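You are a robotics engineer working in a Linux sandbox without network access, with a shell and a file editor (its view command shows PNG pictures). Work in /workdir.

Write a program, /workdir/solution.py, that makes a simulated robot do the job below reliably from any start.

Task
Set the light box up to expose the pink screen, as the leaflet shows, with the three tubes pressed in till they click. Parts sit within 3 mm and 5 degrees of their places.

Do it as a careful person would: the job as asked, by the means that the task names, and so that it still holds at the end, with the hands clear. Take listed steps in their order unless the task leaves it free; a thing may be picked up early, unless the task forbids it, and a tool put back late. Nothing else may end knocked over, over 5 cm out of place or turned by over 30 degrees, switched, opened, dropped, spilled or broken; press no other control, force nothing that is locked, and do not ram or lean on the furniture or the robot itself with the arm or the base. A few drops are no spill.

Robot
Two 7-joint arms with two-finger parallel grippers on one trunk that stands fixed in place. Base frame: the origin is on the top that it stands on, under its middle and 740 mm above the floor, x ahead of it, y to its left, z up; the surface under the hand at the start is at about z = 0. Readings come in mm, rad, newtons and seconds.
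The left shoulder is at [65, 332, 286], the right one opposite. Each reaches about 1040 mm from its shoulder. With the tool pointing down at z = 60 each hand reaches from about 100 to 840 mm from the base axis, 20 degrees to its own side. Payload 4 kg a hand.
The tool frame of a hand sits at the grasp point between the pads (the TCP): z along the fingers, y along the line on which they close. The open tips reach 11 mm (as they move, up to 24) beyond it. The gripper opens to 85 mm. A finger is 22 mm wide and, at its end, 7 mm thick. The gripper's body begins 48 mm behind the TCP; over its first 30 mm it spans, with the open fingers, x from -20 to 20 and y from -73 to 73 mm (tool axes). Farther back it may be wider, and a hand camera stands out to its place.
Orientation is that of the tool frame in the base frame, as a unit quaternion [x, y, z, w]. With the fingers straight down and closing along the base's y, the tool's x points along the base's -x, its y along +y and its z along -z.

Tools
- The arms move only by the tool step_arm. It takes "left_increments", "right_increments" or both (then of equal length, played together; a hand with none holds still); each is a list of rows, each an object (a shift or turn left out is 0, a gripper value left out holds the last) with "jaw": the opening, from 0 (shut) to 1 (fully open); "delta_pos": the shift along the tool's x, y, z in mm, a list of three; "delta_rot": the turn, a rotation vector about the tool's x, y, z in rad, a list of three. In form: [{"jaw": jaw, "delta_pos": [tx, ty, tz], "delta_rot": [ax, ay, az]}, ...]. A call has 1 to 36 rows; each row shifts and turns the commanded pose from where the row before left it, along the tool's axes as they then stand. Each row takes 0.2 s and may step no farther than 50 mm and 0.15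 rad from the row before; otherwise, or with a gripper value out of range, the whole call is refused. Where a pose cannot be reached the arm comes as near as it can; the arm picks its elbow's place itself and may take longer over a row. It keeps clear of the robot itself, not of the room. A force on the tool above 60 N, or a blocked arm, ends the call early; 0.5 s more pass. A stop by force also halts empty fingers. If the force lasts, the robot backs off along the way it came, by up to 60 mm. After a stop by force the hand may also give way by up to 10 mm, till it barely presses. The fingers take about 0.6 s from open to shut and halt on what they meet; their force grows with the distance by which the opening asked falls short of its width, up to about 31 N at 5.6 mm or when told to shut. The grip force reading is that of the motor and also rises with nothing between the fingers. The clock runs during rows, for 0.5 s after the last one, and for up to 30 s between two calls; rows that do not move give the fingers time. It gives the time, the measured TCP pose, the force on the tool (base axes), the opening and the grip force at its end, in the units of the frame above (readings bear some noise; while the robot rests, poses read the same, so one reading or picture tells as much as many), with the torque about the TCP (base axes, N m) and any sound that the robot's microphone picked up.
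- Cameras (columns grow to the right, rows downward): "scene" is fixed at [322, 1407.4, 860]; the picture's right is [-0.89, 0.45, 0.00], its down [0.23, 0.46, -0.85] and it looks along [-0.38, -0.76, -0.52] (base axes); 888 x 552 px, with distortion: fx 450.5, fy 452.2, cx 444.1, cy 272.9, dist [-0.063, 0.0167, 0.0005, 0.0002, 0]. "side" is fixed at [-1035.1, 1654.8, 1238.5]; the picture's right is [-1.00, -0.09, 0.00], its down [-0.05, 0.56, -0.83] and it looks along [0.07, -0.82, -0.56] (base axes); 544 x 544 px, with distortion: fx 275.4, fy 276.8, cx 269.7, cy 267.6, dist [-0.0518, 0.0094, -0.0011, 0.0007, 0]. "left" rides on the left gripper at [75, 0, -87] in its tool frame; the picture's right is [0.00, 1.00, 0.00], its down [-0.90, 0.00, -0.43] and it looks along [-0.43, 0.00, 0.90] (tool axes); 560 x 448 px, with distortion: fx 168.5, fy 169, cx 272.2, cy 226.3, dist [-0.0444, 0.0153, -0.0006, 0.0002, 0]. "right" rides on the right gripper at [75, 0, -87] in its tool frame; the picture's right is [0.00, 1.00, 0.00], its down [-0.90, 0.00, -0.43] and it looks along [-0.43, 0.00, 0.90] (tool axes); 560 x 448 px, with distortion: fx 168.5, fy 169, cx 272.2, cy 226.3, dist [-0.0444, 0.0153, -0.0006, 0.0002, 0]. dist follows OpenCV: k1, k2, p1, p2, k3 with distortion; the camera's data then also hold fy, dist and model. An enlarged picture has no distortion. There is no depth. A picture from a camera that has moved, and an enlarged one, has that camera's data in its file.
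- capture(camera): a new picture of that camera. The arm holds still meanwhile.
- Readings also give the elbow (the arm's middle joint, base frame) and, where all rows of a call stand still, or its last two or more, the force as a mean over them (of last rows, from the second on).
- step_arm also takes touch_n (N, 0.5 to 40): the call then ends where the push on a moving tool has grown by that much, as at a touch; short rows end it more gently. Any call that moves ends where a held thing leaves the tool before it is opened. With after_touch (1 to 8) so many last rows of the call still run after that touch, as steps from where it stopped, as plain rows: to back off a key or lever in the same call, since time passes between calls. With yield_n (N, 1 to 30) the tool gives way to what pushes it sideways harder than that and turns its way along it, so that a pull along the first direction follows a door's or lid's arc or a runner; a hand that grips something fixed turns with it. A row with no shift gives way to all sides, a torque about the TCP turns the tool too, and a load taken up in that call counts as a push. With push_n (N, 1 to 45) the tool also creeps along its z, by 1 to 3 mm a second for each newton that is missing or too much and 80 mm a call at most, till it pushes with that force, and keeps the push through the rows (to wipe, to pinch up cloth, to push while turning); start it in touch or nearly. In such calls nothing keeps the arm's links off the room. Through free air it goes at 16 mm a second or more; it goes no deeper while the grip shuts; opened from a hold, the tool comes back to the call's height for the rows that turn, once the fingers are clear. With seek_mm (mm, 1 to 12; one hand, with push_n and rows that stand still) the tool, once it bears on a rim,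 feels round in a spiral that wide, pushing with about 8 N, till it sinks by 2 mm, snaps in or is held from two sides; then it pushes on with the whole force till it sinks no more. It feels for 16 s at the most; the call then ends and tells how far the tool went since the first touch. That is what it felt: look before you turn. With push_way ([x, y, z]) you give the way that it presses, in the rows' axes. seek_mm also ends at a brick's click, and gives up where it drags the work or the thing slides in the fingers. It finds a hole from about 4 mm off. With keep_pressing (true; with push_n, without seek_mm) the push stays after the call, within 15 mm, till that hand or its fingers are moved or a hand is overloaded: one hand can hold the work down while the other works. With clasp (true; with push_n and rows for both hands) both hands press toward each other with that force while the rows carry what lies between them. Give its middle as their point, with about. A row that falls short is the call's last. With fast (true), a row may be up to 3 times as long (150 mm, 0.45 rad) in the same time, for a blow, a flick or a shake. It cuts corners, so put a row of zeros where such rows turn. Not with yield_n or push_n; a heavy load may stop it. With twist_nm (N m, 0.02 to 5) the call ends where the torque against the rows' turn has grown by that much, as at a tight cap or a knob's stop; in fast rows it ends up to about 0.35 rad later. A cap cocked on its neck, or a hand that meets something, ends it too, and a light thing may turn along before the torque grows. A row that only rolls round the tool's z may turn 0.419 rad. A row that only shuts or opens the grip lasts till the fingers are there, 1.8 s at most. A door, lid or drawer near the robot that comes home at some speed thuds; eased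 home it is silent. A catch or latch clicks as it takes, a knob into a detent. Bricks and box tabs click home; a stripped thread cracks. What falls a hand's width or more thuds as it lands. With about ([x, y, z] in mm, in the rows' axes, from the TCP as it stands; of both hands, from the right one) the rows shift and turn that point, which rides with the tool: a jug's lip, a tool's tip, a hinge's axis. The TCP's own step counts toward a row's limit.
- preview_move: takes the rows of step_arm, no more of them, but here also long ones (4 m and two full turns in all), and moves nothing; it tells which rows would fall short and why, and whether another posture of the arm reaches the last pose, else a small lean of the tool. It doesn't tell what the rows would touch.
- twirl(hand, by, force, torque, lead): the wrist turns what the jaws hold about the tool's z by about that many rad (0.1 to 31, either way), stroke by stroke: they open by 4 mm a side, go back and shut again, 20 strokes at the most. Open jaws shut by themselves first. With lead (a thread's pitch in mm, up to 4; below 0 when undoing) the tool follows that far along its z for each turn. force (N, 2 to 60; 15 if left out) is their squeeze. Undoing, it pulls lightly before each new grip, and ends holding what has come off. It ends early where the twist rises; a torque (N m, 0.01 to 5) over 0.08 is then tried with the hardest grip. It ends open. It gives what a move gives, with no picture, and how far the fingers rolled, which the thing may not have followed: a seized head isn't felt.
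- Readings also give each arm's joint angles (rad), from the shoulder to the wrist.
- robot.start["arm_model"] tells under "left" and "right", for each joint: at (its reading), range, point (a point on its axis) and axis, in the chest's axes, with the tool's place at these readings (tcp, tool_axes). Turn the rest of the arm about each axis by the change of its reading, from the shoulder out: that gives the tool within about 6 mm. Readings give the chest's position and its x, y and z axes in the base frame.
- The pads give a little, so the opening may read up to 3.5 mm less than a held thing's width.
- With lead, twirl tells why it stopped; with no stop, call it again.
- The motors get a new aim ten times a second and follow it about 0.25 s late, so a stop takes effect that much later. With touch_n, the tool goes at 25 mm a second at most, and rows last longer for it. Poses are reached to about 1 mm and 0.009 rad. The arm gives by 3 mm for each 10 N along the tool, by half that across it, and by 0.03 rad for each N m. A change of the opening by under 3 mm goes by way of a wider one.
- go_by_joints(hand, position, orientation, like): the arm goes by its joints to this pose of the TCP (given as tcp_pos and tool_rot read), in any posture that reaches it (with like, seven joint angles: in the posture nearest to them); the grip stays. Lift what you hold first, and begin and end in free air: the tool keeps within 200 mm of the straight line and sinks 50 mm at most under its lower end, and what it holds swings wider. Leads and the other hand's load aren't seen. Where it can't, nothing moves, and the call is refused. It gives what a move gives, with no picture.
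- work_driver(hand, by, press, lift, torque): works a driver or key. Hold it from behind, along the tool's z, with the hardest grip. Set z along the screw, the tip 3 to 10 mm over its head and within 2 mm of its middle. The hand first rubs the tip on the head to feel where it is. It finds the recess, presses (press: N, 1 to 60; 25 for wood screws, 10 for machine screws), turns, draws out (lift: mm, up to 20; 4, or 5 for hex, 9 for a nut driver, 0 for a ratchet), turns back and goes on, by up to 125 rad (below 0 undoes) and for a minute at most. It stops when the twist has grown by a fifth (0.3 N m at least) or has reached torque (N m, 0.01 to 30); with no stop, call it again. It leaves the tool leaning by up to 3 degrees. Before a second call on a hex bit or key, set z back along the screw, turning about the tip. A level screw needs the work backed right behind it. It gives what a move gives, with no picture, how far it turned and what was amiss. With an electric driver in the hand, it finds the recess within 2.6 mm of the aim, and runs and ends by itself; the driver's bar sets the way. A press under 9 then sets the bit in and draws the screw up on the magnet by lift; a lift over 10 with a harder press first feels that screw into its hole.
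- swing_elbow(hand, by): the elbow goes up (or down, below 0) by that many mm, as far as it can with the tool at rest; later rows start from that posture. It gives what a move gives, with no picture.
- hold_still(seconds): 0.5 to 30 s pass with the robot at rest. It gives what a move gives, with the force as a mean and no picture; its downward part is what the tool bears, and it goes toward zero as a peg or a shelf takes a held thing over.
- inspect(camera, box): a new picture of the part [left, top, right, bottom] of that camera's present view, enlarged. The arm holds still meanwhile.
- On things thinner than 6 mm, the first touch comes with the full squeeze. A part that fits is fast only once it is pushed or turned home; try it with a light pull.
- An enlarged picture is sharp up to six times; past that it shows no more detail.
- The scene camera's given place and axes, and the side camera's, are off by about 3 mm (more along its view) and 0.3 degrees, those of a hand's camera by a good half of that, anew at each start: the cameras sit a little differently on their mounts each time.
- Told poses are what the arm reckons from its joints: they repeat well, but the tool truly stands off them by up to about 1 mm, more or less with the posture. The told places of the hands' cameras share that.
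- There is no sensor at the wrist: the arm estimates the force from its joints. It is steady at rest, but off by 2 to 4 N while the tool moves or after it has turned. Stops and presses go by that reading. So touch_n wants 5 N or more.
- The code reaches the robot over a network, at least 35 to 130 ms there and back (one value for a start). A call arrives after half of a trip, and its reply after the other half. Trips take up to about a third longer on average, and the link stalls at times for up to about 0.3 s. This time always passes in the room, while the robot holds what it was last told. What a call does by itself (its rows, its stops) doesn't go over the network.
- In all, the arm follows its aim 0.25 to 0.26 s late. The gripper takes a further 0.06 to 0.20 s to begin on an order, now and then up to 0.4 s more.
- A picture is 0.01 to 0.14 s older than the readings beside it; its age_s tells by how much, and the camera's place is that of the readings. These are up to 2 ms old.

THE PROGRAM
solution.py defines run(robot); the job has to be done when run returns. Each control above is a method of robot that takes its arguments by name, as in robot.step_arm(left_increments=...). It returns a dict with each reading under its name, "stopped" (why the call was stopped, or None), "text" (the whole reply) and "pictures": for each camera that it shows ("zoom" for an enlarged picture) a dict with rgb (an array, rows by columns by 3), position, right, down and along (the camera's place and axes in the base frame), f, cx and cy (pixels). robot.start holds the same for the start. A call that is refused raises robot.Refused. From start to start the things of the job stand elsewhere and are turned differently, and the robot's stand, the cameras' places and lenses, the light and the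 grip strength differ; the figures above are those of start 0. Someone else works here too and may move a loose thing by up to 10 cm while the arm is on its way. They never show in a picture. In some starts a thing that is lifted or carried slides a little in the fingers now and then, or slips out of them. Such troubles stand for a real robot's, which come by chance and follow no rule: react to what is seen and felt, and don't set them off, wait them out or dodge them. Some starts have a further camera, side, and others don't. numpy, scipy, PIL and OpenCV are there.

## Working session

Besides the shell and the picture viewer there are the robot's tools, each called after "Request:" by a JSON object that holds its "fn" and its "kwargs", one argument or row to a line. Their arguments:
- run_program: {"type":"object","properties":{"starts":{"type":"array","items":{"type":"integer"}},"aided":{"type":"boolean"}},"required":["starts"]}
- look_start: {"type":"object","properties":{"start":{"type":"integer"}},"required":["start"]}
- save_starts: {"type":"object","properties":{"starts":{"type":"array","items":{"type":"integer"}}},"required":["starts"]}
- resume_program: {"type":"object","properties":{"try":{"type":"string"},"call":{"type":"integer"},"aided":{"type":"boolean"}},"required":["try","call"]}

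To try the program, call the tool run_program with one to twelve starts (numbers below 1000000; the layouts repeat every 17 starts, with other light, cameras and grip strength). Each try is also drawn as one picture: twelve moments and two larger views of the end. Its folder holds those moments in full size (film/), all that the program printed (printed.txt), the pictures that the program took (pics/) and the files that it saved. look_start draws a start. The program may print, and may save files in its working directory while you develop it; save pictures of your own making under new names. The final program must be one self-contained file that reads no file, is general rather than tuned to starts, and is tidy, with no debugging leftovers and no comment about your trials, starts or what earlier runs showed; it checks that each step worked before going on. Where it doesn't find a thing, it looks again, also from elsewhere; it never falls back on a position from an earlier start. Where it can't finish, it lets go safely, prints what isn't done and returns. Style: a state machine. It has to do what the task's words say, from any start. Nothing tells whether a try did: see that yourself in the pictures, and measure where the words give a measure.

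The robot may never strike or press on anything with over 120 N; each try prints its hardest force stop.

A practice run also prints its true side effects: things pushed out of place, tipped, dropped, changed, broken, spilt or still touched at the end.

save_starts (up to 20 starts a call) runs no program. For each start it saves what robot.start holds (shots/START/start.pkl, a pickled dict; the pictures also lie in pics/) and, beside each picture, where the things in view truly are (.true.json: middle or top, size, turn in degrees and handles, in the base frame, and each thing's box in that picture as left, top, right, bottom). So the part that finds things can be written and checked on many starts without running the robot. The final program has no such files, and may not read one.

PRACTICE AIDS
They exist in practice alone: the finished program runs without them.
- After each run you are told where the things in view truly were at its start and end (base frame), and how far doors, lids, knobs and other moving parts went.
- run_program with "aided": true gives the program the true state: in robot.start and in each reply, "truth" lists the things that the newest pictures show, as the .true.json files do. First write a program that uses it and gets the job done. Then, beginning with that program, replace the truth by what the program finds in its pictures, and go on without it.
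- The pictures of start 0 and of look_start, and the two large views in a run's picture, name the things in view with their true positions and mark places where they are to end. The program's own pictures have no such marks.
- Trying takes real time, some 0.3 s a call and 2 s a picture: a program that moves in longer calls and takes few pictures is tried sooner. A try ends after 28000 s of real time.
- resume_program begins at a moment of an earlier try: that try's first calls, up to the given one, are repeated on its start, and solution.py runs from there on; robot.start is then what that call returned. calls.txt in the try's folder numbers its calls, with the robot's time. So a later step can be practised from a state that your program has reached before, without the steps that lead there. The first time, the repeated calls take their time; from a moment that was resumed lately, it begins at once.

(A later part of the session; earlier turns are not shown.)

```bash
cd /workdir && cat src/p4_planning.py
```

```text
# ---------------------------------------------------------------- reach and clearance

def posture(hand, tool):
    """The arm's joint angles for that tool pose with the elbow up, or None if out of reach."""
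    side = SIDES[hand]
    wrist = apply(tool, -309.5 * Z) - (60, side * 330, 286)
    span, heading = np.linalg.norm(wrist), np.arctan2(wrist[1], wrist[0])
    if not 255 < span < 718:
        return None
    elbow = np.arccos((span ** 2 - 420 ** 2 - 314 ** 2) / (2 * 420 * 314))
    shoulder = np.arccos(wrist[2] / span) - np.arctan2(314 * np.sin(elbow), 420 + 314 * np.cos(elbow))
    rest = (turn(Z, heading) @ turn(Y, shoulder + elbow))[:3, :3].T @ tool[:3, :3]
    return np.array([-side * heading, shoulder, 0, elbow, side * np.arctan2(rest[1, 2], rest[0, 2]),
                     np.arccos(rest[2, 2].clip(-1, 1)), side * np.arctan2(-rest[2, 1], rest[2, 0])])


def strain(hand, tool):
    """How awkward that pose is for the arm: 0 when free, infinite at a joint's limit or by the other arm."""
    joints = posture(hand, tool)
    if joints is None:
        return np.inf
    apart = np.linalg.norm(apply(tool, [-60 * Z, -300 * Z])[:, :2] - (60, -SIDES[hand] * 330), axis=1).min()
    nearness = np.array([ramp(abs(joints[0]), 1.7, 2.6), ramp(joints[3], 2.25, 2.5), ramp(joints[3], 0.9, 0.3),
                         ramp(abs(joints[4]), 1.0, 2.4), ramp(joints[5], 0.45, 0.12), ramp(joints[5], 1.7, 2.0),
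                         ramp(abs(joints[6]), 2.3, 2.85), ramp(apart, 210, 138)])
    return np.inf if nearness.max() >= 1 else 2 * (nearness ** 2).sum()


@lru_cache(maxsize=64)
def hand_points(opening):
    """Points all over the hand and wrist in the tool frame, and the room that each needs."""
    tip = finger_reach(opening)
    camera_parts = [((-56, -33), (-17, 17), (-122, -85)), ((40, 99), (-20, 20), (-140, -82)),
                    ((0, 80), (-46, 46), (-165, -140))]
    points = np.concatenate([grid(*block, step=4.5 if block[2][1] > tip - 10 else 13)
                             for block in gripper_blocks(opening) + camera_parts])
    wrist = -np.arange(125, 340, 20)[:, None] * Z
    room = np.r_[np.minimum(0.8 + 0.05 * (tip - points[:, 2]), 6), np.full(len(wrist), 48)]
    return np.r_[points, wrist], room


def room_around(points, things, needed=0.0):
    """The least room that these points have to spare over the table and beside the things."""
    gaps = [points[:, 2]] + [thing.distance(points) for thing in things]
    return float((np.min(gaps, 0) - needed).min())


def hand_room(tool, opening, things):
    points, room = hand_points(round(opening))
    return room_around(apply(tool, points), things, room)


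def raised(pose, height):
    return shift(z=height) @ pose


def backed_off(tool, distance):
    return tool @ shift(z=-distance)


def sweep(start, goal, long_way, timing, bulge):
    """Poses from start to goal; the tool turns about the vertical the short or the long way."""
    *_, z, w = Rotation.from_matrix(goal[:3, :3] @ start[:3, :3].T).as_quat(canonical=True)
    yaw = 2 * np.arctan2(z, w)
    yaw -= np.copysign(2 * np.pi, yaw) * long_way
    unturned = turn(Z, -yaw) @ goal
    distance, angle = gap_between(start, goal)
    poses = []
    for share in np.linspace(0, 1, int(max((distance + bulge) / 20, max(angle, abs(yaw)) / 0.1)) + 2):
        turned = np.interp(share, (0, 0.5, 1), (0, timing, 1))
        pose = turn(Z, yaw * turned) @ blend(start, unturned, turned)
        pose[:3, 3] = start[:3, 3] + share * (goal[:3, 3] - start[:3, 3]) + bulge * np.sin(np.pi * share) * X
        poses.append(pose)
    return poses


def route(hand, start, goal, opening, things, load=None):
    """Poses that lead the hand to goal, low but well clear of all things, or None.

    load is the held thing in the tool frame. Near the ends, less room is asked where they have less.
    """
    def room(tool):
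        spare = hand_room(tool, opening, things)
        return spare if load is None else min(spare, room_around(apply(tool @ load.pose, load.shape.skin), things))

    def clear(tool):
        eased = [spare - 2 + 0.1 * np.linalg.norm(tool[:2, 3] - end[:2, 3]) for end, spare in at_ends]
        return room(tool) > min(12.0, *eased)

    at_ends = [(start, room(start)), (goal, room(goal))]
    for extra in (0, 25, 50, 80, 120, 170):
        ends = [raised(pose, max(0, min(start[2, 3], goal[2, 3]) + extra - pose[2, 3])) for pose in (start, goal)]
        for bulge, timing, long_way in itertools.product((0, 80, 170, -70), (0.5, 0.1, 0.9), (0, 1)):
            poses = sweep(*ends, long_way, timing, bulge)
            if all(strain(hand, pose) < np.inf for pose in poses[2:]) and all(map(clear, poses)):
                return poses + [goal]
    return None


# ---------------------------------------------------------------- grips

Grip = namedtuple("Grip", "cost pose width opening")
Plan = namedtuple("Plan", "cost hand grip goal")
HOVER, LIFT = 70.0, 30.0


def grip_at(cost, point, yaw, depth, width, gap, pitch=0, roll=0):
    """A grip whose fingertips end depth beyond a point of the part; angles in degrees."""
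    pose = (shift(*point) @ turn(Z, np.radians(yaw)) @ turn(X, np.radians(roll)) @ turn(Y, np.radians(180 + pitch))
            @ shift(z=depth - finger_reach(width)))
    return Grip(cost + (pitch / 16) ** 2 + (roll / 10) ** 2 + (gap < 5), pose, width, width + 2 * gap)


def deepest(depth, pitch):
    """The depth at which a leaning fingertip's lower corner goes that deep."""
    return (depth - 11 * abs(np.sin(np.radians(pitch)))) / np.cos(np.radians(pitch))


def tube_grips(gap):
    return [grip_at((x / 22) ** 2 + 0.8 * (5.5 - depth), (x, 0, 0), yaw, deepest(depth, pitch), 15, gap, pitch, roll)
            for x in (0, 12, -12, 24, -24, 38, -38, 52, -52, 64, -64) for yaw in (0, 180) for depth in (5.5, 3)
            for pitch in (0, 12, -12, 24, -24, 38, -38) for roll in (0, 12, -12)]


def bar_grips(cost, y, top, depth, width, gap):
    """Across either long bar of a frame, whose middles lie at plus and minus y."""
    return [grip_at(cost + (x / 12) ** 2, (x, side * y, top), yaw, deepest(depth, pitch), width, gap, pitch)
            for side in (1, -1) for yaw in (0, 180) for x in (0, 12, -12, 25, -25) for pitch in (0, 12, -12, 24, -24)]


def glass_grips(gap):
    """Mainly across a corner of the frame, since the glass's weight can lever a bar out of a weak grip."""
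    return bar_grips(12, 79, GLASS.top, 10.4, 12, gap) + [
        grip_at(0.5 * (y < 0) + abs(pitch) / 5, (x * 104.8, y * 74.5, GLASS.top), yaw - x * y * 55,
                deepest(10.2, pitch), 36.8, gap, pitch)
        for x in (1, -1) for y in (1, -1) for yaw in (0, 180) for pitch in (0, 10, -10)]


def screen_grips(gap):
    return bar_grips(0, 61.5, SCREEN.top, 11.3, 20, gap)


def pad_grips(gap):
    return [grip_at(0.3 * (1 - side * np.cos(np.radians(yaw))), (side * PEG_X, 0, PEG_TOP - 15), yaw,
                    deepest(17, pitch), 15.4, gap, pitch)
            for side in (1, -1) for yaw in range(0, 360, 30) for pitch in range(-45, 46, 15)]


def ring_grips(gap):
    """From above; and for a ring on its side, across it or by its faces."""
    standing = [grip_at(0.2 * (11 - depth), (0, 0, 17), yaw, deepest(depth, pitch), 42, gap, pitch)
                for yaw in range(0, 360, 15) for depth in (11, 4) for pitch in range(-45, 46, 15)]
    across = [grip_at(8, (0, 0, 0), yaw, 10, 42, gap, pitch, roll)
              for yaw in (0, 180) for pitch in (0, 15, -15, 30, -30) for roll in (0, 15, -15)]
    by_faces = [grip_at(12, (0, 0, 0), yaw, 8, 28, gap, pitch) for yaw in (90, 270) for pitch in (0, 20, -20, 40, -40)]
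    lying = [grip._replace(pose=inverse(AS_RING) @ grip.pose) for grip in across + by_faces]
    return standing + lying


@lru_cache(maxsize=None)
def grips_for(shape):
    """The ways to hold a part, the best first, each with a wide and a narrow gap beside the open fingers."""
    grips = {TUBE: tube_grips, GLASS: glass_grips, SCREEN: screen_grips, PAD: pad_grips, RING: ring_grips}[shape]
    return sorted(grips(8) + grips(3.5), key=lambda grip: grip.cost)


def rolled_upright(pose, down=-Z):
    """A tube's pose rolled about its length so that its z is as opposed to down as it can be."""
    side = unit(np.cross(pose[:3, 0], down))
    return make_pose(np.stack([pose[:3, 0], side, np.cross(pose[:3, 0], side)], 1), pose[:3, 3])


def on_its_side(shape, pose):
    return shape is RING and abs(pose[2, 2]) < 0.55


def alike_poses(shape, pose):
    """The poses in which the part lies just as it does at pose."""
    if on_its_side(shape, pose):
        return [pose, pose @ FLIP]
    yaws = range(0, 360, 30) if shape is RING else (0,) if shape in (GLASS, BOX) else (0, 180)
    return [pose @ turn(Z, np.radians(yaw)) for yaw in yaws]


def tool_for(shape, goal, grip_pose):
    """The tool's pose that brings a part held so to goal; a tube is rolled till the tool stands upright."""
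    if shape is TUBE:
        goal = goal @ inverse(rolled_upright(np.eye(4), grip_pose[:3, 2]))
    return goal @ grip_pose


def visit_cost(hand, tool, opening, things, rises):
    """How awkward it is to come to that tool pose and to leave it; infinite if the hand cannot."""
    poses = [tool, backed_off(tool, HOVER), raised(tool, rises)]
    cost = max(strain(hand, pose) for pose in poses)
    if cost == np.inf:
        return cost
    for pose in poses + [raised(tool, rises / 2)]:
        if hand_room(pose, opening, things) < 0:
            return np.inf
    beside = min(hand_room(raised(tool, 2) @ shift(*way), opening, things) for way in (2 * X + 2 * Y, -2 * X - 2 * Y))
    return cost + 1.5 * (beside < 0)


def best_goal(hand, part, grip, goals, things, budget):
    """The cheapest (cost, pose) within the budget of the goals to which the part can be carried in that grip."""
    best = (budget, None)
    lifted, load = raised(part.pose @ grip.pose, LIFT), Thing(part.shape, inverse(grip.pose))
    for cost, goal in goals:
        tool = tool_for(part.shape, goal, grip.pose)
        cost += visit_cost(hand, tool, grip.width + 8, things, HOVER) if cost < best[0] else 0
        if cost < best[0] and route(hand, lifted, raised(tool, HOVER), grip.width, things, load):
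            best = (cost, goal)
    return best


def plan_move(part, goals, others, ready=None, shunned=()):
    """The best hand, grip and goal for moving the part to one of the (cost, pose) goals, or None.

    The ready hand is preferred. Grips near a shunned (hand, tool pose), where something went wrong, cost more.
    """
    best = Plan(np.inf, None, None, None)
    for grip in grips_for(part.shape):
        if grip.cost >= best.cost:
            break
        tool = part.pose @ grip.pose
        alike = [hand for hand, pose in shunned if np.all(np.less(gap_between(tool, pose), (20, 0.5)))]
        for hand, side in SIDES.items():
            cost = grip.cost + 1.5 * alike.count(hand) + 0.4 * (hand != ready) + max(0, -side * tool[1, 3] / 300)
            cost += visit_cost(hand, tool, grip.opening, [part, *others], LIFT) if cost < best.cost else 0
            if cost < best.cost - 0.05:
                extra, goal = best_goal(hand, part, grip, goals, others, best.cost - cost)
                best = best if goal is None else Plan(cost + extra, hand, grip, goal)
    return best if best.hand else None


def staging_goals(part, others):
    """(cost, pose) places near the box, on the table or a board, where the part can be put down.

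    A ring on its side is best stood up, or set on its edge so that it tips onto its face.
    """
    heights = relief(others)
    near, around = (cv2.dilate(heights, np.ones((size, size))) for size in (13, 41))
    box = next(thing for thing in others if thing.shape is BOX)
    goals = []
    for x, y, yaw in itertools.product(range(170, 500, 30), range(-330, 331, 30), range(0, 360, 45)):
        pose = shift(x, box.position[1] + y) @ turn(Z, np.radians(yaw))
        cells = cells_of(apply(pose, part.shape.supports))
        uneven = np.ptp(heights[cells]) > 2
        if near[cells].max() < BOARD_TOP + 2 and not (uneven and part.shape in (TUBE, RING)):
            cost = gap_between(pose, part.pose)[0] / 300 + 2 * uneven + 2 * (around[cells].max() > BOARD_TOP + 2)
            goals.append((cost, raised(pose, heights[cells].max() - part.shape.bounds[2, 0])))
    goals = sorted(goals, key=lambda goal: goal[0])[:80]
    if on_its_side(part.shape, part.pose):
        standing, on_edge, lying = np.eye(4), shift(z=12) @ turn(Y, 0.6), shift(z=21) @ AS_RING
        goals = [(cost + extra, pose @ way @ flip) for extra, way in ((0, standing), (1, on_edge), (10, lying))
                 for cost, pose in goals for flip in (np.eye(4), FLIP)]
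    return goals


def grip_cost(part, others):
    """The cost of the best grip that a hand has room for."""
    return next((grip.cost for grip in grips_for(part.shape) for hand in HANDS
                 if visit_cost(hand, part.pose @ grip.pose, grip.opening, [part, *others], LIFT) < np.inf), np.inf)


def push_starts(flat, others):
    """(cost, hand, tool pose), the best first, of shut fingers behind the -x end of a tube that lies at flat."""
    starts = []
    for yaw, skew, aside, roll in itertools.product((0, 90, 180, 270), (0, 15, -15), (0, 5, -5, 9, -9, 12, -12),
                                                    (0, 10, -10, 20, -20)):
        behind = TUBE.bounds[0, 1] + (16 if yaw % 180 == 0 else 18) + abs(skew) / 8
        depth = 3 - abs(roll) / 6
        start = flat @ turn(X, np.radians(roll)) @ grip_at(0, (-behind, aside, 0), yaw + skew, depth, 0, 0).pose
        if hand_room(start, 0, others) > 0:
            cost = (aside / 6) ** 2 + abs(roll) / 10 + abs(skew) / 15 + (yaw % 180 > 0)
            starts += [(cost + visit_cost(hand, start, 0, others, LIFT), hand, start) for hand in HANDS]
    return sorted((start for start in starts if start[0] < np.inf), key=lambda start: start[0])


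def plan_push(tube, others):
    """(hand, start, end) of the best push with shut fingers that slides a hemmed-in tube along its length."""
    tall = [thing for thing in others if thing.shape not in (TUBE_BOARD, PAD_BOARD, TUBE)]
    best = (np.inf, None)
    for way in (0, np.pi):
        flat = shift(*tube.position) @ turn(Z, yaw_of(tube.pose) + way)
        starts = push_starts(flat, others)[:12]
        for length in (40, 80, 120, 160, 200) if starts else ():
            slide = [shift(*(share * length * flat[:3, 0])) for share in np.linspace(0, 1, 7)]
            if min(thing.distance(apply(step @ tube.pose, TUBE.skin)).min() for step in slide for thing in tall) < -1.5:
                break
            afterwards = length / 40 + grip_cost(Thing(TUBE, slide[-1] @ tube.pose), others)
            for cost, hand, start in starts:
                cost += afterwards + max(visit_cost(hand, step @ start, 0, others, LIFT) for step in slide[1:])
                best = min(best, (cost, (hand, start, slide[-1] @ start)), key=lambda pair: pair[0])
    return best[1]
```

```bash
cd /workdir && cat src/p5_arm.py && sed -n 1,300p src/p6_job.py
```

```text
# ---------------------------------------------------------------- one arm

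GIVE = 0.3                            # mm that a pressing hand gives for each newton
HIGH = 250.0                          # from this height on, a hand may go by its joints
PARKS = {hand: pointing_down(80, side * 545, 340, np.pi) for hand, side in SIDES.items()}
OPEN_ROOM = {hand: pointing_down(370, side * 200, 330, np.pi) for hand, side in SIDES.items()}


class Arm:
    """Moves one hand, works its gripper and takes pictures with its camera."""

    def __init__(self, robot, hand):
        self.robot, self.hand = robot, hand
        self.mount = NOMINAL_MOUNT
        self.parked = False
        self.reply = robot.start
        self.aim = self.pose          # the commanded pose, as well as it is known
        self.clicked = False          # whether a click was heard, and no pop since
        self.clicks = 0               # all clicks heard, less the pops

    def reading(self, name):
        return self.reply[f"{self.hand}_{name}"]

    @property
    def pose(self):
        return make_pose(Rotation.from_quat(self.reading("tool_rot")).as_matrix(), self.reading("tcp_pos"))

    @property
    def width(self):
        return self.reading("width")

    @property
    def push(self):
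        """The upward force on the tool."""
        return self.reading("contact_force")[2]

    def ask(self, control, **arguments):
        """The reply of one of the robot's controls, with note taken of the sounds in it."""
        try:
            reply = getattr(self.robot, control)(**arguments)
        except self.robot.Refused as refusal:
            raise Trouble(f"{control} was refused: {refusal}") from refusal
        heard = " ".join(line for line in reply["text"].splitlines() if line.startswith("heard"))
        for sound in re.findall("snap|click|pop", heard):
            self.clicked = sound != "pop"
            self.clicks += 1 if self.clicked else -1
        return reply

    def call(self, control, **arguments):
        """Runs a control that gives readings; tells why it was stopped, if it was."""
        self.reply = self.ask(control, **arguments)
        if self.reply["stopped"]:
            self.aim = self.pose
        return self.reply["stopped"]

    def rest(self):
        self.call("hold_still", seconds=0.5)

    def follow(self, poses, step=25.0, **guard):
        """Leads the tool through the poses; tells whether a guard's touch ended that early."""
        aims = [self.aim]
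        for pose in poses:
            distance, angle = gap_between(aims[-1], pose)
            count = int(np.ceil(max(distance / step, angle / 0.14) - 1e-3))
            aims += [blend(aims[-1], pose, (k + 1) / count) for k in range(count)]
        rows = [{"delta_pos": apply(inverse(a), b[:3, 3]).tolist(), "delta_rot": rotation_between(a, b).tolist()}
                for a, b in zip(aims, aims[1:])]
        self.parked = False
        for first in range(0, len(rows), 36):
            increments = {f"{self.hand}_increments": rows[first:first + 36]}
            if len(poses) > 2 and "fall short" in self.ask("preview_move", **increments)["text"]:
                raise Trouble(f"the {self.hand} arm cannot follow that way")
            stopped = self.call("step_arm", **increments, **guard)
            if stopped and guard and "as much as was asked" in stopped:
                return True
            if stopped:
                raise Trouble(stopped)
            self.aim = aims[min(first + 36, len(rows))]
        return False

    def go(self, *poses, within=1.5):
        """Moves through free air and makes sure that the tool arrives at the last pose.

        Small misses are mostly the joints' play, so they are only partly corrected.
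        """
        for way in [poses] + [poses[-1:]] * 3:
            self.follow(way)
            distance, angle = gap_between(self.pose, poses[-1])
            self.aim = blend(self.aim, self.pose, 0.4 if distance < 2 and angle < 0.02 else 1)
            if distance < within and angle < within / 100 or distance > 25 or angle > 0.2:
                break
        if distance > 3 or angle > 0.03:
            raise Trouble(f"the {self.hand} hand fell {distance:.0f} mm and {np.degrees(angle):.0f} degrees short")

    def feel(self, goal, force=6.0):
        """Moves slowly toward goal till the push grows by that force; gives the way that is left."""
        self.follow([goal], step=3.0, touch_n=force)
        return gap_between(self.pose, goal)[0]

    def press(self, force):
        """Presses down with about that force, and takes it off again."""
        aim, height = self.aim, self.pose[2, 3]
        self.follow([raised(aim, -GIVE * force)], step=2)
        self.follow([raised(aim, self.pose[2, 3] - height)])

    def ease(self, rest_push):
        """Draws back till the tool no longer presses on what is under it."""
        for _ in range(3):
            if self.push - rest_push > 2.5:
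                self.follow([raised(self.aim, GIVE * min(self.push - rest_push, 30))])

    def jump(self, goal):
        """Goes by the joints to a pose high over the table, with the elbow up."""
        joints = posture(self.hand, goal)
        self.parked = False
        stopped = self.call("go_by_joints", hand=self.hand, position=goal[:3, 3].tolist(),
                            orientation=Rotation.from_matrix(goal[:3, :3]).as_quat().tolist(),
                            **({} if joints is None else {"like": joints.tolist()}))
        self.aim = self.pose
        if stopped or gap_between(self.pose, goal)[0] > 8:
            raise Trouble(stopped or f"the {self.hand} hand was held up on its way")

    def fly(self, goal):
        """Jumps to goal, by way of the open room before the shoulder if the direct way fails."""
        try:
            self.jump(goal)
        except Trouble:
            self.jump(OPEN_ROOM[self.hand])
            self.jump(goal)

    def set_jaws(self, opening):
        if abs(opening - self.width) > 1 or opening == 0:
            self.call("step_arm", **{f"{self.hand}_increments": [{"jaw": float(np.clip(opening / 85, 0, 1))}] * 2})

    def picture(self):
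        self.rest()
        return self.ask("capture", camera=self.hand)["pictures"][self.hand]

    def look(self, closely_at=None):
        """A view from where the hand is, and an enlarged one of the points closely_at if given."""
        views = [View(self.picture(), self.pose, self.mount, self.width)]
        points = [] if closely_at is None else closely_at[views[0].shows(closely_at)]
        if len(points):
            pixels = views[0].pixels(points)
            low, high = (pixels.min(0) - 14).clip(0), np.minimum(pixels.max(0) + 14, views[0].rgb.shape[1::-1])
            zoom = self.ask("inspect", camera=self.hand, box=[int(value) for value in (*low, *high)])
            views.append(View(zoom["pictures"]["zoom"], self.pose, self.mount, self.width))
        return views


# ---------------------------------------------------------------- the job

# A step of the leaflet: the part, what it goes on, its seats there, and how high over a seat they first meet.
Step = namedtuple("Step", "shape base seats entry")
STEPS = [Step(TUBE, BOX, [shift(0, row, CLIP_HEIGHT) for row in CLIP_ROWS], 21.0),
         Step(GLASS, BOX, [shift(z=RIM)], PIN_TOP - RIM),
         Step(SCREEN, GLASS, [shift(z=PANE_TOP)], GLASS.top - PANE_TOP),
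         Step(PAD, SCREEN, [shift(z=MESH_TOP)], SCREEN.top - MESH_TOP),
         Step(RING, PAD, [shift(x, 0, PAD_TOP) for x in (PEG_X, -PEG_X)], PEG_TOP - PAD_TOP)]
PARTS = [step.shape for step in STEPS]
BOARDS = [TUBE_BOARD, PAD_BOARD]

# For each thing: how many there are, the usual height of its origin, and how far a first guess at its pose may be off.
Sought = namedtuple("Sought", "count level spread")
SOUGHT = {BOX: Sought(1, 0, (3, 3, 1, 0.3, 0.3, 2)),
          GLASS: Sought(1, 6, (3, 3, 4, 2, 2, 2)),
          SCREEN: Sought(1, 6, (3, 3, 4, 2.5, 2.5, 2)),
          PAD: Sought(1, 5, (3, 3, 4, 3.5, 3.5, 3)),
          TUBE: Sought(3, 12, (3, 3, 4, 0, 4, 3)),
          RING: Sought(2, 4, (4, 4, 4, 12, 12, 0)),
          LYING_RING: Sought(1, 24, (4, 4, 4, 0, 6, 12)),
          PAD_BOARD: Sought(1, 0, (4, 4, 0.3, 0, 0, 2)),
          TUBE_BOARD: Sought(1, 0, (4, 4, 0.3, 0, 0, 2)),
          LEAFLET: Sought(1, 0, (8, 8, 0.3, 0, 0, 2))}
BASE_SPREAD = (2, 2, 0.7, 0.25, 0.25, 0.5)
BELIEVABLE, SURE = 0.25, 0.42         # scores
MOST_SETBACKS = 15


def survey_poses(hand, visit):
    """Where a hand looks from; each further visit is from other places."""
    side = SIDES[hand]
    x, y, z = ((350, 0, 290), (290, 60, 290), (420, -60, 290))[visit % 3]
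    along = [pointing_down(x, side * (y + offset), z, -side * np.pi / 2) for offset in (20, 220, 420)]
    return along + [pointing_down(x - 90, side * (y + 130), z, np.pi)]


def tidied(shape, pose):
    """A measured pose with a tube's roll taken out, a ring's top upward, and not sunk into the table."""
    if shape is TUBE:
        pose = rolled_upright(pose)
    elif shape is RING and pose[2, 2] < -0.55:
        pose = pose @ FLIP
    return raised(pose, max(0, -0.7 - apply(pose, shape.skin)[:, 2].min()))


def sighting(shape, pose, views, others):
    """What the views make of the guess that a thing of that shape lies at that pose."""
    if on_its_side(shape, pose):
        seen = sighting(LYING_RING, rolled_upright(pose @ inverse(AS_RING)), views, others)
        return Thing(RING, rolled_upright(seen.pose) @ AS_RING, seen.score)
    return confirm(Thing(shape, pose), views, SOUGHT[shape].spread, others)


def search(shape, views, area, others, level, guesses=()):
    """The shape's believable poses in the area, the best first, that are not taken up by its twins or the box."""
    twins = [other.pose for other in others if other.shape is shape]
    poses = likely_poses(shape, views, area, level, 4 + 2 * SOUGHT[shape].count, twins) + list(guesses)
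    if shape in (BOX, GLASS):
        poses += [pose @ turn(Z, np.pi) for pose in poses]
    found = [sighting(shape, pose, views, others) for pose in poses]
    kept = []
    for thing in sorted(found, key=lambda thing: -thing.score):
        points = apply(thing.pose, shape.skin)
        solids = [other for other in kept + others if other.shape in (shape, BOX)]
        if thing.score > BELIEVABLE and all(solid.distance(points).min() > -3.5 for solid in solids):
            kept.append(Thing(shape, tidied(shape, thing.pose), thing.score))
    return kept


def lying_ring_guesses(views, area, level, count):
    poses = likely_poses(LYING_RING, views, area, level, count)
    return [pose @ turn(Z, yaw) @ AS_RING for pose in poses for yaw in np.arange(4) * np.pi / 4]


def places_after_fall(shape, views, place, others):
    """Guesses at where a part lies that was lost at that place, with known things of its colour left out of view."""
    lookalikes = (RING, GLASS, BOX, LEAFLET) if shape is RING else (shape,)
    views = [view.without([thing for thing in others if thing.shape in lookalikes]) for view in views]
    guesses = fallen_poses(shape, views, place, others)
    if shape is RING:
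        guesses += [pose @ AS_RING for pose in fallen_poses(LYING_RING, views, place, others)]
        guesses += lying_ring_guesses(views, TABLE_AREA, SOUGHT[LYING_RING].level, 12)
    return guesses


def search_boards(views, others):
    """The two boards, which look much alike: the best pair that lies apart, else the best one."""
    found = [search(shape, views, TABLE_AREA, others, 0) for shape in BOARDS]
    choices = [[a, b] for a, b in itertools.product(*found) if gap_between(a.pose, b.pose)[0] > 200]
    choices += [boards[:1] for boards in found]
    return max(choices, key=lambda boards: sum(thing.score for thing in boards))


def misfit(shape, pose, seat):
    """How far a part is from a seat: sideways and in height (mm), and in angle (degrees)."""
    local = inverse(seat) @ pose
    if shape is RING:
        angle = tilt_of(local)
    elif shape is TUBE:
        angle = np.arccos(min(1.0, abs(local[0, 0])))
    else:
        angle = min(gap_between(alike, local)[1] for alike in alike_poses(shape, np.eye(4)))
    return np.hypot(local[0, 3], local[1, 3]), abs(local[2, 3]), np.degrees(angle)


def lies_on(part, box):
    points = apply(inverse(box.pose) @ part.pose, part.shape.supports)
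    return np.all(np.abs(points[:, :2]) < BOX.bounds[:2, 1] - 5, axis=1).any()


def sits_in(part, seat):
    limits = {TUBE: (3.0, 5.0, 4.0), RING: (4.5, 3.0, 5.0)}.get(part.shape, (3.0, 3.0, 2.0))
    return bool(np.all(np.less(misfit(part.shape, part.pose, seat), limits)))


class Job:
    """The state machine. Each state is a method that gives the next state, or None at the end."""

    def __init__(self, robot):
        self.arms = {hand: Arm(robot, hand) for hand in HANDS}
        self.arm = self.arms["right"]
        self.things = [Thing(STAND, np.eye(4))]
        self.seated = {}              # part -> index of its seat
        self.setbacks = 0             # since the last part was seated
        self.shunned = []             # the (hand, tool pose) of each grip tried since then
        self.surveys = 0
        self.close_views = []         # of the place where the part was just sought in vain
        self.tubes_redone = False
        self.step = STEPS[0]
        self.part = self.plan = None
        self.staging = False          # whether the part goes to the table instead of its seat
        self.held = None              # the held part in the tool frame
        self.pinched = None           # the part's point that was between the fingertips when they shut
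        self.rest_push = 0.0          # the force reading while the held part touches nothing
        self.tries = 0                # at seating the held part

    def run(self):
        state = self.survey
        while state and self.setbacks < MOST_SETBACKS:
            try:
                state = state()
            except Trouble as trouble:
                print(f"{state.__name__}: {trouble}")
                self.setbacks += 1
                state = self.recover
        self.finish()

    # ---- what is known

    def all_of(self, shape):
        return [thing for thing in self.things if thing.shape is shape]

    def others(self, *things):
        return [thing for thing in self.things if thing not in things]

    def seated_of(self, shape):
        return [seat for part, seat in self.seated.items() if part.shape is shape]

    @property
    def base(self):
        return self.all_of(self.step.base)[0]

    @property
    def stack(self):
        return self.all_of(BOX) + list(self.seated)

    def move_stack(self, base_pose):
        """Takes the base to lie at that pose, with all that is fitted under and in it."""
        change = base_pose @ inverse(self.base.pose)
        for thing in self.stack:
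            thing.pose = change @ thing.pose

    def measure_base(self, views):
        """Measures what the part goes on, unless that is the box under the glass; tells if it could."""
        seen = fit(self.base, views, BASE_SPREAD, self.others(self.base))
        if seen.score > 0.3 and self.part.shape is not GLASS:
            self.move_stack(seen.pose)
        return seen.score > 0.3

    def free_seats(self):
        taken = self.seated_of(self.step.shape)
        return {index: self.base.pose @ seat for index, seat in enumerate(self.step.seats) if index not in taken}

    def find_again(self, thing, views):
        """A thing's pose, sought at and around its last place; None if it is not in sight."""
        reach = 125 + np.hypot(*thing.shape.bounds[:2, 1])
        area = [(middle - reach, middle + reach) for middle in thing.position[:2]]
        guesses = [thing.pose]
        if on_its_side(thing.shape, thing.pose):
            guesses += lying_ring_guesses(views, area, thing.position[2], 3)
        for found in search(thing.shape, views, area, self.others(thing), thing.position[2], guesses):
            if found.score > SURE or gap_between(found.pose, thing.pose)[0] < 12:
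                return min(alike_poses(thing.shape, found.pose), key=lambda pose: gap_between(pose, thing.pose)[1])
        return None

    def find_all(self, shape, views, before):
        """The things of that shape not yet in place, given all things as they were last known.

        A thing that a later step needs may just be covered, and is then taken to lie where it lay.
        Any other is also sought where it may have fallen. If it is not found it gets the score 0,
        and its pose then only tells the next survey where to search most closely.
        """
        count = SOUGHT[shape].count - len(self.all_of(shape))
        known = [thing for thing in before if thing.shape is shape and thing not in self.things]
        guesses = [thing.pose for thing in known]
        found = search(shape, views, TABLE_AREA, self.things, SOUGHT[shape].level, guesses) if count else []
        sure = [thing for thing in found if thing.score > SURE]
        lost = [thing for thing in known if all(gap_between(thing.pose, other.pose)[0] > 12 for other in sure)]
        if known and shape is not self.step.shape and all(thing.score for thing in lost):
            return (sure + lost)[:count]
        if lost and shape in PARTS:
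            for thing in lost:
                rest = [other for other in before if other.score and other is not thing]
                guesses += places_after_fall(shape, views, thing.position, rest)
            found = search(shape, views, TABLE_AREA, self.things, SOUGHT[shape].level, guesses)
        unseen = [thing.pose for thing in lost] + [shift(*np.mean(TABLE_AREA, 1))] * count
        return (found + [Thing(shape, pose, 0.0) for pose in unseen])[:count]

    def plan_for(self, part, seats):
        """How to move the part to a seat or, when staging, to a free place."""
        others = self.others(part)
        goals = staging_goals(part, others) if self.staging else [] if on_its_side(part.shape, part.pose) else seats
        return plan_move(part, goals, others, self.arm.hand, self.shunned)

    def holds_part(self):
        return self.held is not None and -5 < self.arm.width - self.plan.grip.width < 3

    def measure_held(self, views):
        """Measures how the part lies in the fingers, between whose pads it can slide and turn; tells if it could."""
        arm, held = self.arm, self.held
        if not self.holds_part():
            raise Trouble(f"the {held.shape.name} has left the fingers")
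        guess = Thing(held.shape, arm.pose @ held.pose)
        pivot = inverse(held.pose) @ shift(z=finger_reach(arm.width) - 6)
        sag, swivel = {GLASS: (1.8, 0.6), SCREEN: (0.7, 0.3), PAD: (0.4, 1.0)}.get(held.shape, (0.4, 0.4))
        steady, slid = (fit(guess, views, spread, self.stack, pivot=pivot) for spread in (
            (1, 0.4, 1, sag, 1.5, swivel), (4, 0.4, 4, sag, 6, swivel * (4 if held.shape is PAD else 1))))
        hanging = apply(inverse(arm.pose) @ slid.pose, self.pinched)[2] > finger_reach(arm.width) - 3.5
        best = slid if hanging and slid.score > steady.score + 0.05 else steady
        self.part.pose = best.pose if best.score > BELIEVABLE else guess.pose
        held.pose = inverse(arm.pose) @ self.part.pose
        return best.score > BELIEVABLE

    # ---- moving

    def rise(self, arm):
        """Takes an empty hand up to where it may go by its joints."""
        if arm.pose[2, 3] < HIGH - 10:
            arm.follow([self.high_over(arm.hand, arm.pose)])

    def high_over(self, hand, tool):
        """The pose from which a hand comes down to that one: behind or over it, or else nearer the open room."""
        def merit(pose):
            way = [blend(pose, tool, share) for share in (0, 0.25, 0.5, 0.75)]
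            return np.sum([(strain(hand, on) < np.inf, hand_room(on, 85, self.things) > 0) for on in way])

        height = max(0, HIGH - tool[2, 3])
        inward = unit((OPEN_ROOM[hand] - tool)[:2, 3])
        poses = [backed_off(tool, height / max(-tool[2, 2], 0.5)), raised(tool, height)]
        return max((shift(*aside * inward) @ pose for aside in (0, 40, 90) for pose in poses), key=merit)

    def park(self, arm):
        if not arm.parked:
            self.rise(arm)
            arm.fly(PARKS[arm.hand])
            arm.parked = True

    def take_up(self, hand):
        """Makes that hand the working one, with the other out of its way."""
        for arm in self.arms.values():
            if arm.hand != hand:
                self.park(arm)
        self.arm = self.arms[hand]

    def travel(self, goal):
        """Takes the empty working hand to goal: a short way directly, a long one from above."""
        arm = self.arm
        near = np.all(np.less(gap_between(arm.pose, goal), (150, 0.8)))
        poses = route(arm.hand, arm.pose, goal, arm.width, self.things) if near else None
        if poses is None:
            self.rise(arm)
            arm.fly(self.high_over(arm.hand, goal))
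        arm.go(*poses or [goal])

    def vantage(self, tool):
        """A pose behind and beside that one, from which the camera sees the place from another side."""
        poses = [backed_off(tool, back) @ shift(y=aside) for back in (120, 90) for aside in (55, -55)]
        usable = [pose for pose in poses if hand_room(pose, self.arm.width, self.things) > 10]
        return min(usable + [backed_off(tool, HOVER)], key=lambda pose: round(min(strain(self.arm.hand, pose), 99) / 2))

    def look_twice(self, tool):
        """Measures the part from two places behind that tool pose; tells whether it lay as expected."""
        part, expected, looks = self.part, self.part.pose, []
        for pose in (self.vantage(tool), backed_off(tool, 45), None):
            if pose is not None:
                self.travel(pose)
                looks.append(self.arm.look(outline(part) if looks else None))
```

```bash
cd /workdir && sed -n 300,620p src/p6_job.py
```

```text
                looks.append(self.arm.look(outline(part) if looks else None))
            seen = self.find_again(part, sum(looks, []) if pose is None else looks[-1])
            if seen is None:
                self.close_views = looks[-1]
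                raise Trouble(f"the {part.shape.name} is not in sight")
            if pose is None or gap_between(seen, expected)[0] > 12:
                part.pose = seen
                break
        return np.all(np.less(gap_between(part.pose, expected), (8, 0.25)))

    def tool_over(self, goal, height):
        return raised(tool_for(self.held.shape, goal, inverse(self.held.pose)), height)

    def carry_to(self, goal, height):
        arm = self.arm
        poses = route(arm.hand, arm.pose, self.tool_over(goal, height), arm.width, self.others(self.part), self.held)
        if poses is None:
            raise Trouble(f"no way to carry the {self.part.shape.name}")
        arm.go(*poses)

    def let_go(self):
        """Opens the fingers a little, with no load on them."""
        arm = self.arm
        arm.ease(self.rest_push + (0 if self.part.shape is TUBE else 3))
        self.part.pose = tidied(self.part.shape, arm.pose @ self.held.pose)
        self.held = None
        arm.set_jaws(max(arm.width, self.plan.grip.width) + 9)

    def draw_back(self):
        self.arm.follow([backed_off(self.arm.aim, 24)], step=6)
        self.arm.follow([backed_off(self.arm.aim, HOVER - 24)])

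    # ---- states

    def survey(self):
        """Looks over the whole table with both hands and finds the things not yet in place."""
        views = []
        for hand in sorted(HANDS, key=lambda hand: hand != self.arm.hand):
            self.take_up(hand)
            arm = self.arm
            self.rise(arm)
            arm.set_jaws(85)
            shots = []
            for pose in survey_poses(hand, self.surveys):
                arm.fly(pose)
                shots.append((arm.picture(), arm.pose))
            arm.mount = calibrate_mount([picture for picture, _ in shots])
            views += [View(picture, tool, arm.mount, arm.width) for picture, tool in shots]
        self.surveys += 1
        before, self.things = self.things, self.all_of(STAND) + (self.stack if self.seated else [])
        base_pose = self.find_again(self.base, views) if self.seated else None
        if base_pose is not None:
            self.move_stack(base_pose)
        for shape in [BOX, LEAFLET] + PARTS[1:-1] + [TUBE, RING]:
            self.things += self.find_all(shape, self.close_views * (shape is self.step.shape) + views, before)
        self.things += search_boards(views, self.things)
        self.close_views = []
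        missing = [thing.shape.name for thing in self.things if not thing.score and thing.shape is not LEAFLET]
        self.things = [thing for thing in self.things if thing.score or thing.shape is not LEAFLET]
        if missing:
            raise Trouble("not found: " + ", ".join(missing))
        return self.choose

    def choose(self):
        """Picks the next part by the leaflet's order, first one that lies on the box, and plans how to move it."""
        clicked_in = sum(arm.clicks for arm in self.arms.values())
        if clicked_in < len(self.seated) and not self.seated_of(GLASS) and not self.tubes_redone:
            print("choose: a tube has popped out of its clips")
            self.seated, self.tubes_redone = {}, True
        steps = [step for step in STEPS if set(self.all_of(step.shape)) - set(self.seated)]
        if not steps:
            return None
        self.step = steps[0]
        loose = [part for part in self.all_of(self.step.shape) if part not in self.seated]
        loose = [part for part in loose if lies_on(part, self.stack[0])] or loose
        seats = [(0.01 * index, pose) for index, seat in self.free_seats().items()
                 for pose in alike_poses(self.step.shape, seat)]
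        for self.staging in (False, True):
            plans = [(self.plan_for(part, seats), part) for part in loose]
            plans = [(plan, part) for plan, part in plans if plan]
            if plans:
                self.plan, self.part = min(plans, key=lambda pair: pair[0].cost)
                return self.sight_pins if self.part.shape is GLASS and not self.staging else self.approach
        self.part = loose[0]
        return self.push

    def sight_pins(self):
        """Measures the box with the hand that is to bring the glass, which will hide it."""
        box, plan = self.base, self.plan
        self.take_up(plan.hand)
        self.arm.set_jaws(85)
        tool, views = plan.goal @ plan.grip.pose, []
        for pose in (self.vantage(raised(tool, 30)), backed_off(tool, HOVER)):
            self.travel(pose)
            views += self.arm.look(outline(box))
        seen = fit(box, views, SOUGHT[BOX].spread, self.others(box))
        if seen.score < 0.35:
            raise Trouble("the light box cannot be made out")
        self.plan = plan._replace(goal=seen.pose @ inverse(box.pose) @ plan.goal)
        self.move_stack(seen.pose)
        as_known, opposite = (fit(Thing(PINS, box.pose @ turn(Z, yaw)), views, (0.3, 0.3, 0.3, 0, 0, 0.1),
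                                  self.others(box)).score for yaw in (0, np.pi))
        if opposite < as_known + 0.2:
            return self.approach
        box.pose = box.pose @ turn(Z, np.pi)
        self.setbacks += 1
        return self.choose

    def push(self):
        """Slides a tube that no grip can reach along its length."""
        part = self.part
        push = plan_push(part, self.others(part)) if part.shape is TUBE else None
        if push is None:
            return self.make_room
        hand, start, end = push
        self.take_up(hand)
        arm, planned_for = self.arm, part.position
        self.setbacks += 1
        arm.set_jaws(85)
        if not self.look_twice(shift(*(part.position - start[:3, 3]) * (1, 1, 0)) @ raised(start, 45)):
            return self.choose
        start, end = (shift(*(part.position - planned_for) * (1, 1, 0)) @ pose for pose in (start, end))
        arm.set_jaws(0)
        self.travel(backed_off(start, HOVER))
        arm.go(backed_off(start, 32), within=0.9)
        if arm.feel(start) > 4:
            raise Trouble("the fingers met something beside the tube")
        arm.feel(end, 8)
        way = (arm.pose[:3, 3] - start[:3, 3]) * (1, 1, 0)
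        part.pose = shift(*unit(way) * max(0, np.linalg.norm(way) - 10)) @ part.pose
        arm.follow([blend(arm.aim, start, 3 / max(gap_between(arm.aim, start)[0], 3))])
        self.draw_back()
        return self.choose

    def make_room(self):
        """Plans to put aside a loose neighbour of a part that cannot be got at."""
        stuck = self.part
        points = apply(stuck.pose, stuck.shape.skin)
        loose = [thing for thing in self.others(stuck, *self.seated) if thing.shape in PARTS]
        for part in sorted(loose, key=lambda thing: thing.distance(points).min())[:2]:
            self.plan, self.part = self.plan_for(part, []), part
            if self.plan:
                return self.approach
        raise Trouble(f"no way to get at the {stuck.shape.name}")

    def approach(self):
        """Brings the open hand over the part and makes sure of where the part lies."""
        part, grip = self.part, self.plan.grip
        self.take_up(self.plan.hand)
        self.arm.set_jaws(grip.opening)
        self.shunned.append((self.plan.hand, part.pose @ grip.pose))
        as_expected = self.look_twice(part.pose @ grip.pose)
        cost = visit_cost(self.arm.hand, part.pose @ grip.pose, grip.opening - 2, self.things, LIFT)
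        if as_expected and cost < np.inf:
            return self.grip
        self.shunned.pop()
        self.setbacks += 0.5
        return self.choose

    def grip(self):
        """Lowers the fingers round the part, shuts them and lifts it."""
        arm, part, grip = self.arm, self.part, self.plan.grip
        tool = part.pose @ grip.pose
        arm.go(backed_off(tool, 32), within=0.9)
        left = arm.feel(tool)
        if left > 2.5:
            raise Trouble(f"the fingers met something {left:.0f} mm before their place")
        arm.set_jaws(0)
        if not -5 < arm.width - grip.width < 3:
            raise Trouble(f"the fingers shut to {arm.width:.1f} mm, not {grip.width:.0f}")
        in_hand = inverse(arm.pose) @ part.pose
        in_hand[1, 3] = inverse(grip.pose)[1, 3]
        self.held, self.tries = Thing(part.shape, in_hand), 0
        self.pinched = apply(inverse(in_hand), finger_reach(grip.width) * Z)
        arm.follow([raised(arm.aim, LIFT + 10 * (part.shape is GLASS))], step=6)
        return self.carry

    def carry(self):
        """Carries the part low over the table to above its place."""
        self.measure_held(self.arm.look())
        self.carry_to(self.plan.goal, 25 if self.staging else self.step.entry + 22)
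        return self.put_down if self.staging else self.align

    def put_down(self):
        """Sets the part down on the table to grip it anew."""
        self.measure_held(self.arm.look())
        self.rest_push = self.arm.push
        self.arm.feel(self.tool_over(self.plan.goal, -BOARD_TOP))
        self.let_go()
        self.draw_back()
        self.setbacks += 1
        return self.choose

    def align(self):
        """Lines the part up just over its seat, measuring both in the same pictures."""
        arm, base = self.arm, self.base
        seat = inverse(base.pose) @ self.plan.goal
        for look in range(5):
            held = Thing(self.held.shape, arm.pose @ self.held.pose)
            views = arm.look(np.r_[outline(held), outline(base)] if look else None)
            if not self.measure_held(views):
                raise Trouble(f"the {held.shape.name} cannot be made out in the fingers")
            if not self.measure_base(views):
                raise Trouble(f"the {base.shape.name} cannot be made out")
            self.plan = self.plan._replace(goal=base.pose @ seat)
            over = self.tool_over(self.plan.goal, self.step.entry + 5)
            distance, angle = gap_between(arm.pose, over)
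            arm.go(over, within=1.0)
            if look and distance < 2 and angle < 0.025:
                return self.seat
        raise Trouble(f"the {self.part.shape.name} does not come to rest in the fingers")

    def seat(self):
        """Lowers the part till its seat bears it."""
        arm, part, goal = self.arm, self.part, self.plan.goal
        self.rest_push, arm.clicked = arm.push, False
        self.tries += 1
        arm.feel(self.tool_over(goal, -5), 14 if part.shape is TUBE else 7)
        self.measure_held(arm.look())
        if arm.clicked and part.shape is TUBE or misfit(part.shape, part.pose, goal)[1] < 2.5:
            return self.release if self.step.base is BOX else self.centre
        if self.tries >= 4:
            raise Trouble(f"the {part.shape.name} does not go in")
        print(f"seat: the {part.shape.name} stopped short of its seat")
        arm.follow([raised(arm.aim, goal[2, 3] + self.step.entry + 15 - part.position[2])], step=6)
        return self.align

    def centre(self):
        """Slides the seated part to its place as reckoned from the glass, lest the play in the stack add up."""
        arm, part, glass = self.arm, self.part, self.all_of(GLASS)[0]
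        for _ in range(3):
            views = arm.look(outline(glass))
            self.measure_held(views)
            seen = fit(glass, views, BASE_SPREAD, self.others(glass))
            ways = [(apply(seen.pose, seat[:3, 3]) - part.position)[:2] for seat in self.step.seats]
            way = min(ways, key=np.linalg.norm)
            if seen.score < 0.5 or np.linalg.norm(way) < (1.2 if part.shape is RING else 0.7):
                break
            goal = shift(*way.clip(-1.5, 1.5)) @ arm.aim
            arm.follow([raised(arm.aim, 3), raised(goal, 3), goal])
        return self.release

    def release(self):
        """Lets go of the seated part; a tube has to have clicked and to stay so."""
        self.let_go()
        return self.press if self.part.shape is TUBE and not self.arm.clicked else self.check

    def press(self):
        """Takes the tube in its clips again and presses it down."""
        arm = self.arm
        self.tries += 1
        if self.tries > 7:
            raise Trouble("the tube does not click in")
        self.rest_push = arm.push
        arm.set_jaws(0)
        self.held = Thing(TUBE, inverse(arm.pose) @ self.part.pose)
        arm.press(12 + 3 * self.tries)
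        return self.release

    def check(self):
        """Sees whether the part sits in its place."""
        arm, part = self.arm, self.part
        self.draw_back()
        arm.set_jaws(85)
        views = arm.look(np.r_[outline(part), outline(self.base)])
        self.measure_base(views)
        seen = fit(part, views, np.multiply(SOUGHT[part.shape].spread, 0.4), self.others(part))
        part.pose = seen.pose
        for index, seat in self.free_seats().items():
            if seen.score > 0.3 and sits_in(part, seat) and (arm.clicked or part.shape is not TUBE):
                self.seated[part], self.setbacks, self.shunned = index, 0, []
                print(f"the {part.shape.name} is in place")
                return self.choose
        raise Trouble(f"the {part.shape.name} does not sit right")

    def recover(self):
        """Empties the hand and takes it clear, to begin anew from a look over the table."""
        arm = self.arm
        arm.rest()
        if self.holds_part():
            self.put_back()
        elif self.held:
            self.part.pose, self.held = arm.pose @ self.held.pose, None
        elif arm.reading("grip_force") > 10:
            arm.set_jaws(arm.width + 9)
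        self.draw_back()
        return self.survey

    def put_back(self):
        """Lays the held part down on a free place nearby, or else right below."""
        arm, part, others = self.arm, self.part, self.others(self.part)
        try:
            arm.follow([raised(arm.aim, 25)], step=6)
            part.pose = arm.pose @ self.held.pose
            _, place = best_goal(arm.hand, part, self.plan.grip, staging_goals(part, others), others, np.inf)
            if place is not None:
                self.carry_to(place, 25)
        except Trouble as trouble:
            print(f"put_back: {trouble}")
        self.rest_push = arm.push
        arm.feel(raised(arm.aim, 15 - arm.aim[2, 3]))
        self.let_go()

    def finish(self):
        """Takes both hands clear and tells what is not done."""
        for action in [self.recover] * bool(self.held) + [partial(self.park, arm) for arm in self.arms.values()]:
            try:
                action()
            except Trouble as trouble:
                print(f"finish: {trouble}")
        undone = [shape.name for shape in PARTS for _ in range(SOUGHT[shape].count - len(self.seated_of(shape)))]
        print("not done: " + ", ".join(undone) if undone else "the light box is set up")


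def run(robot):
    Job(robot).run()
```

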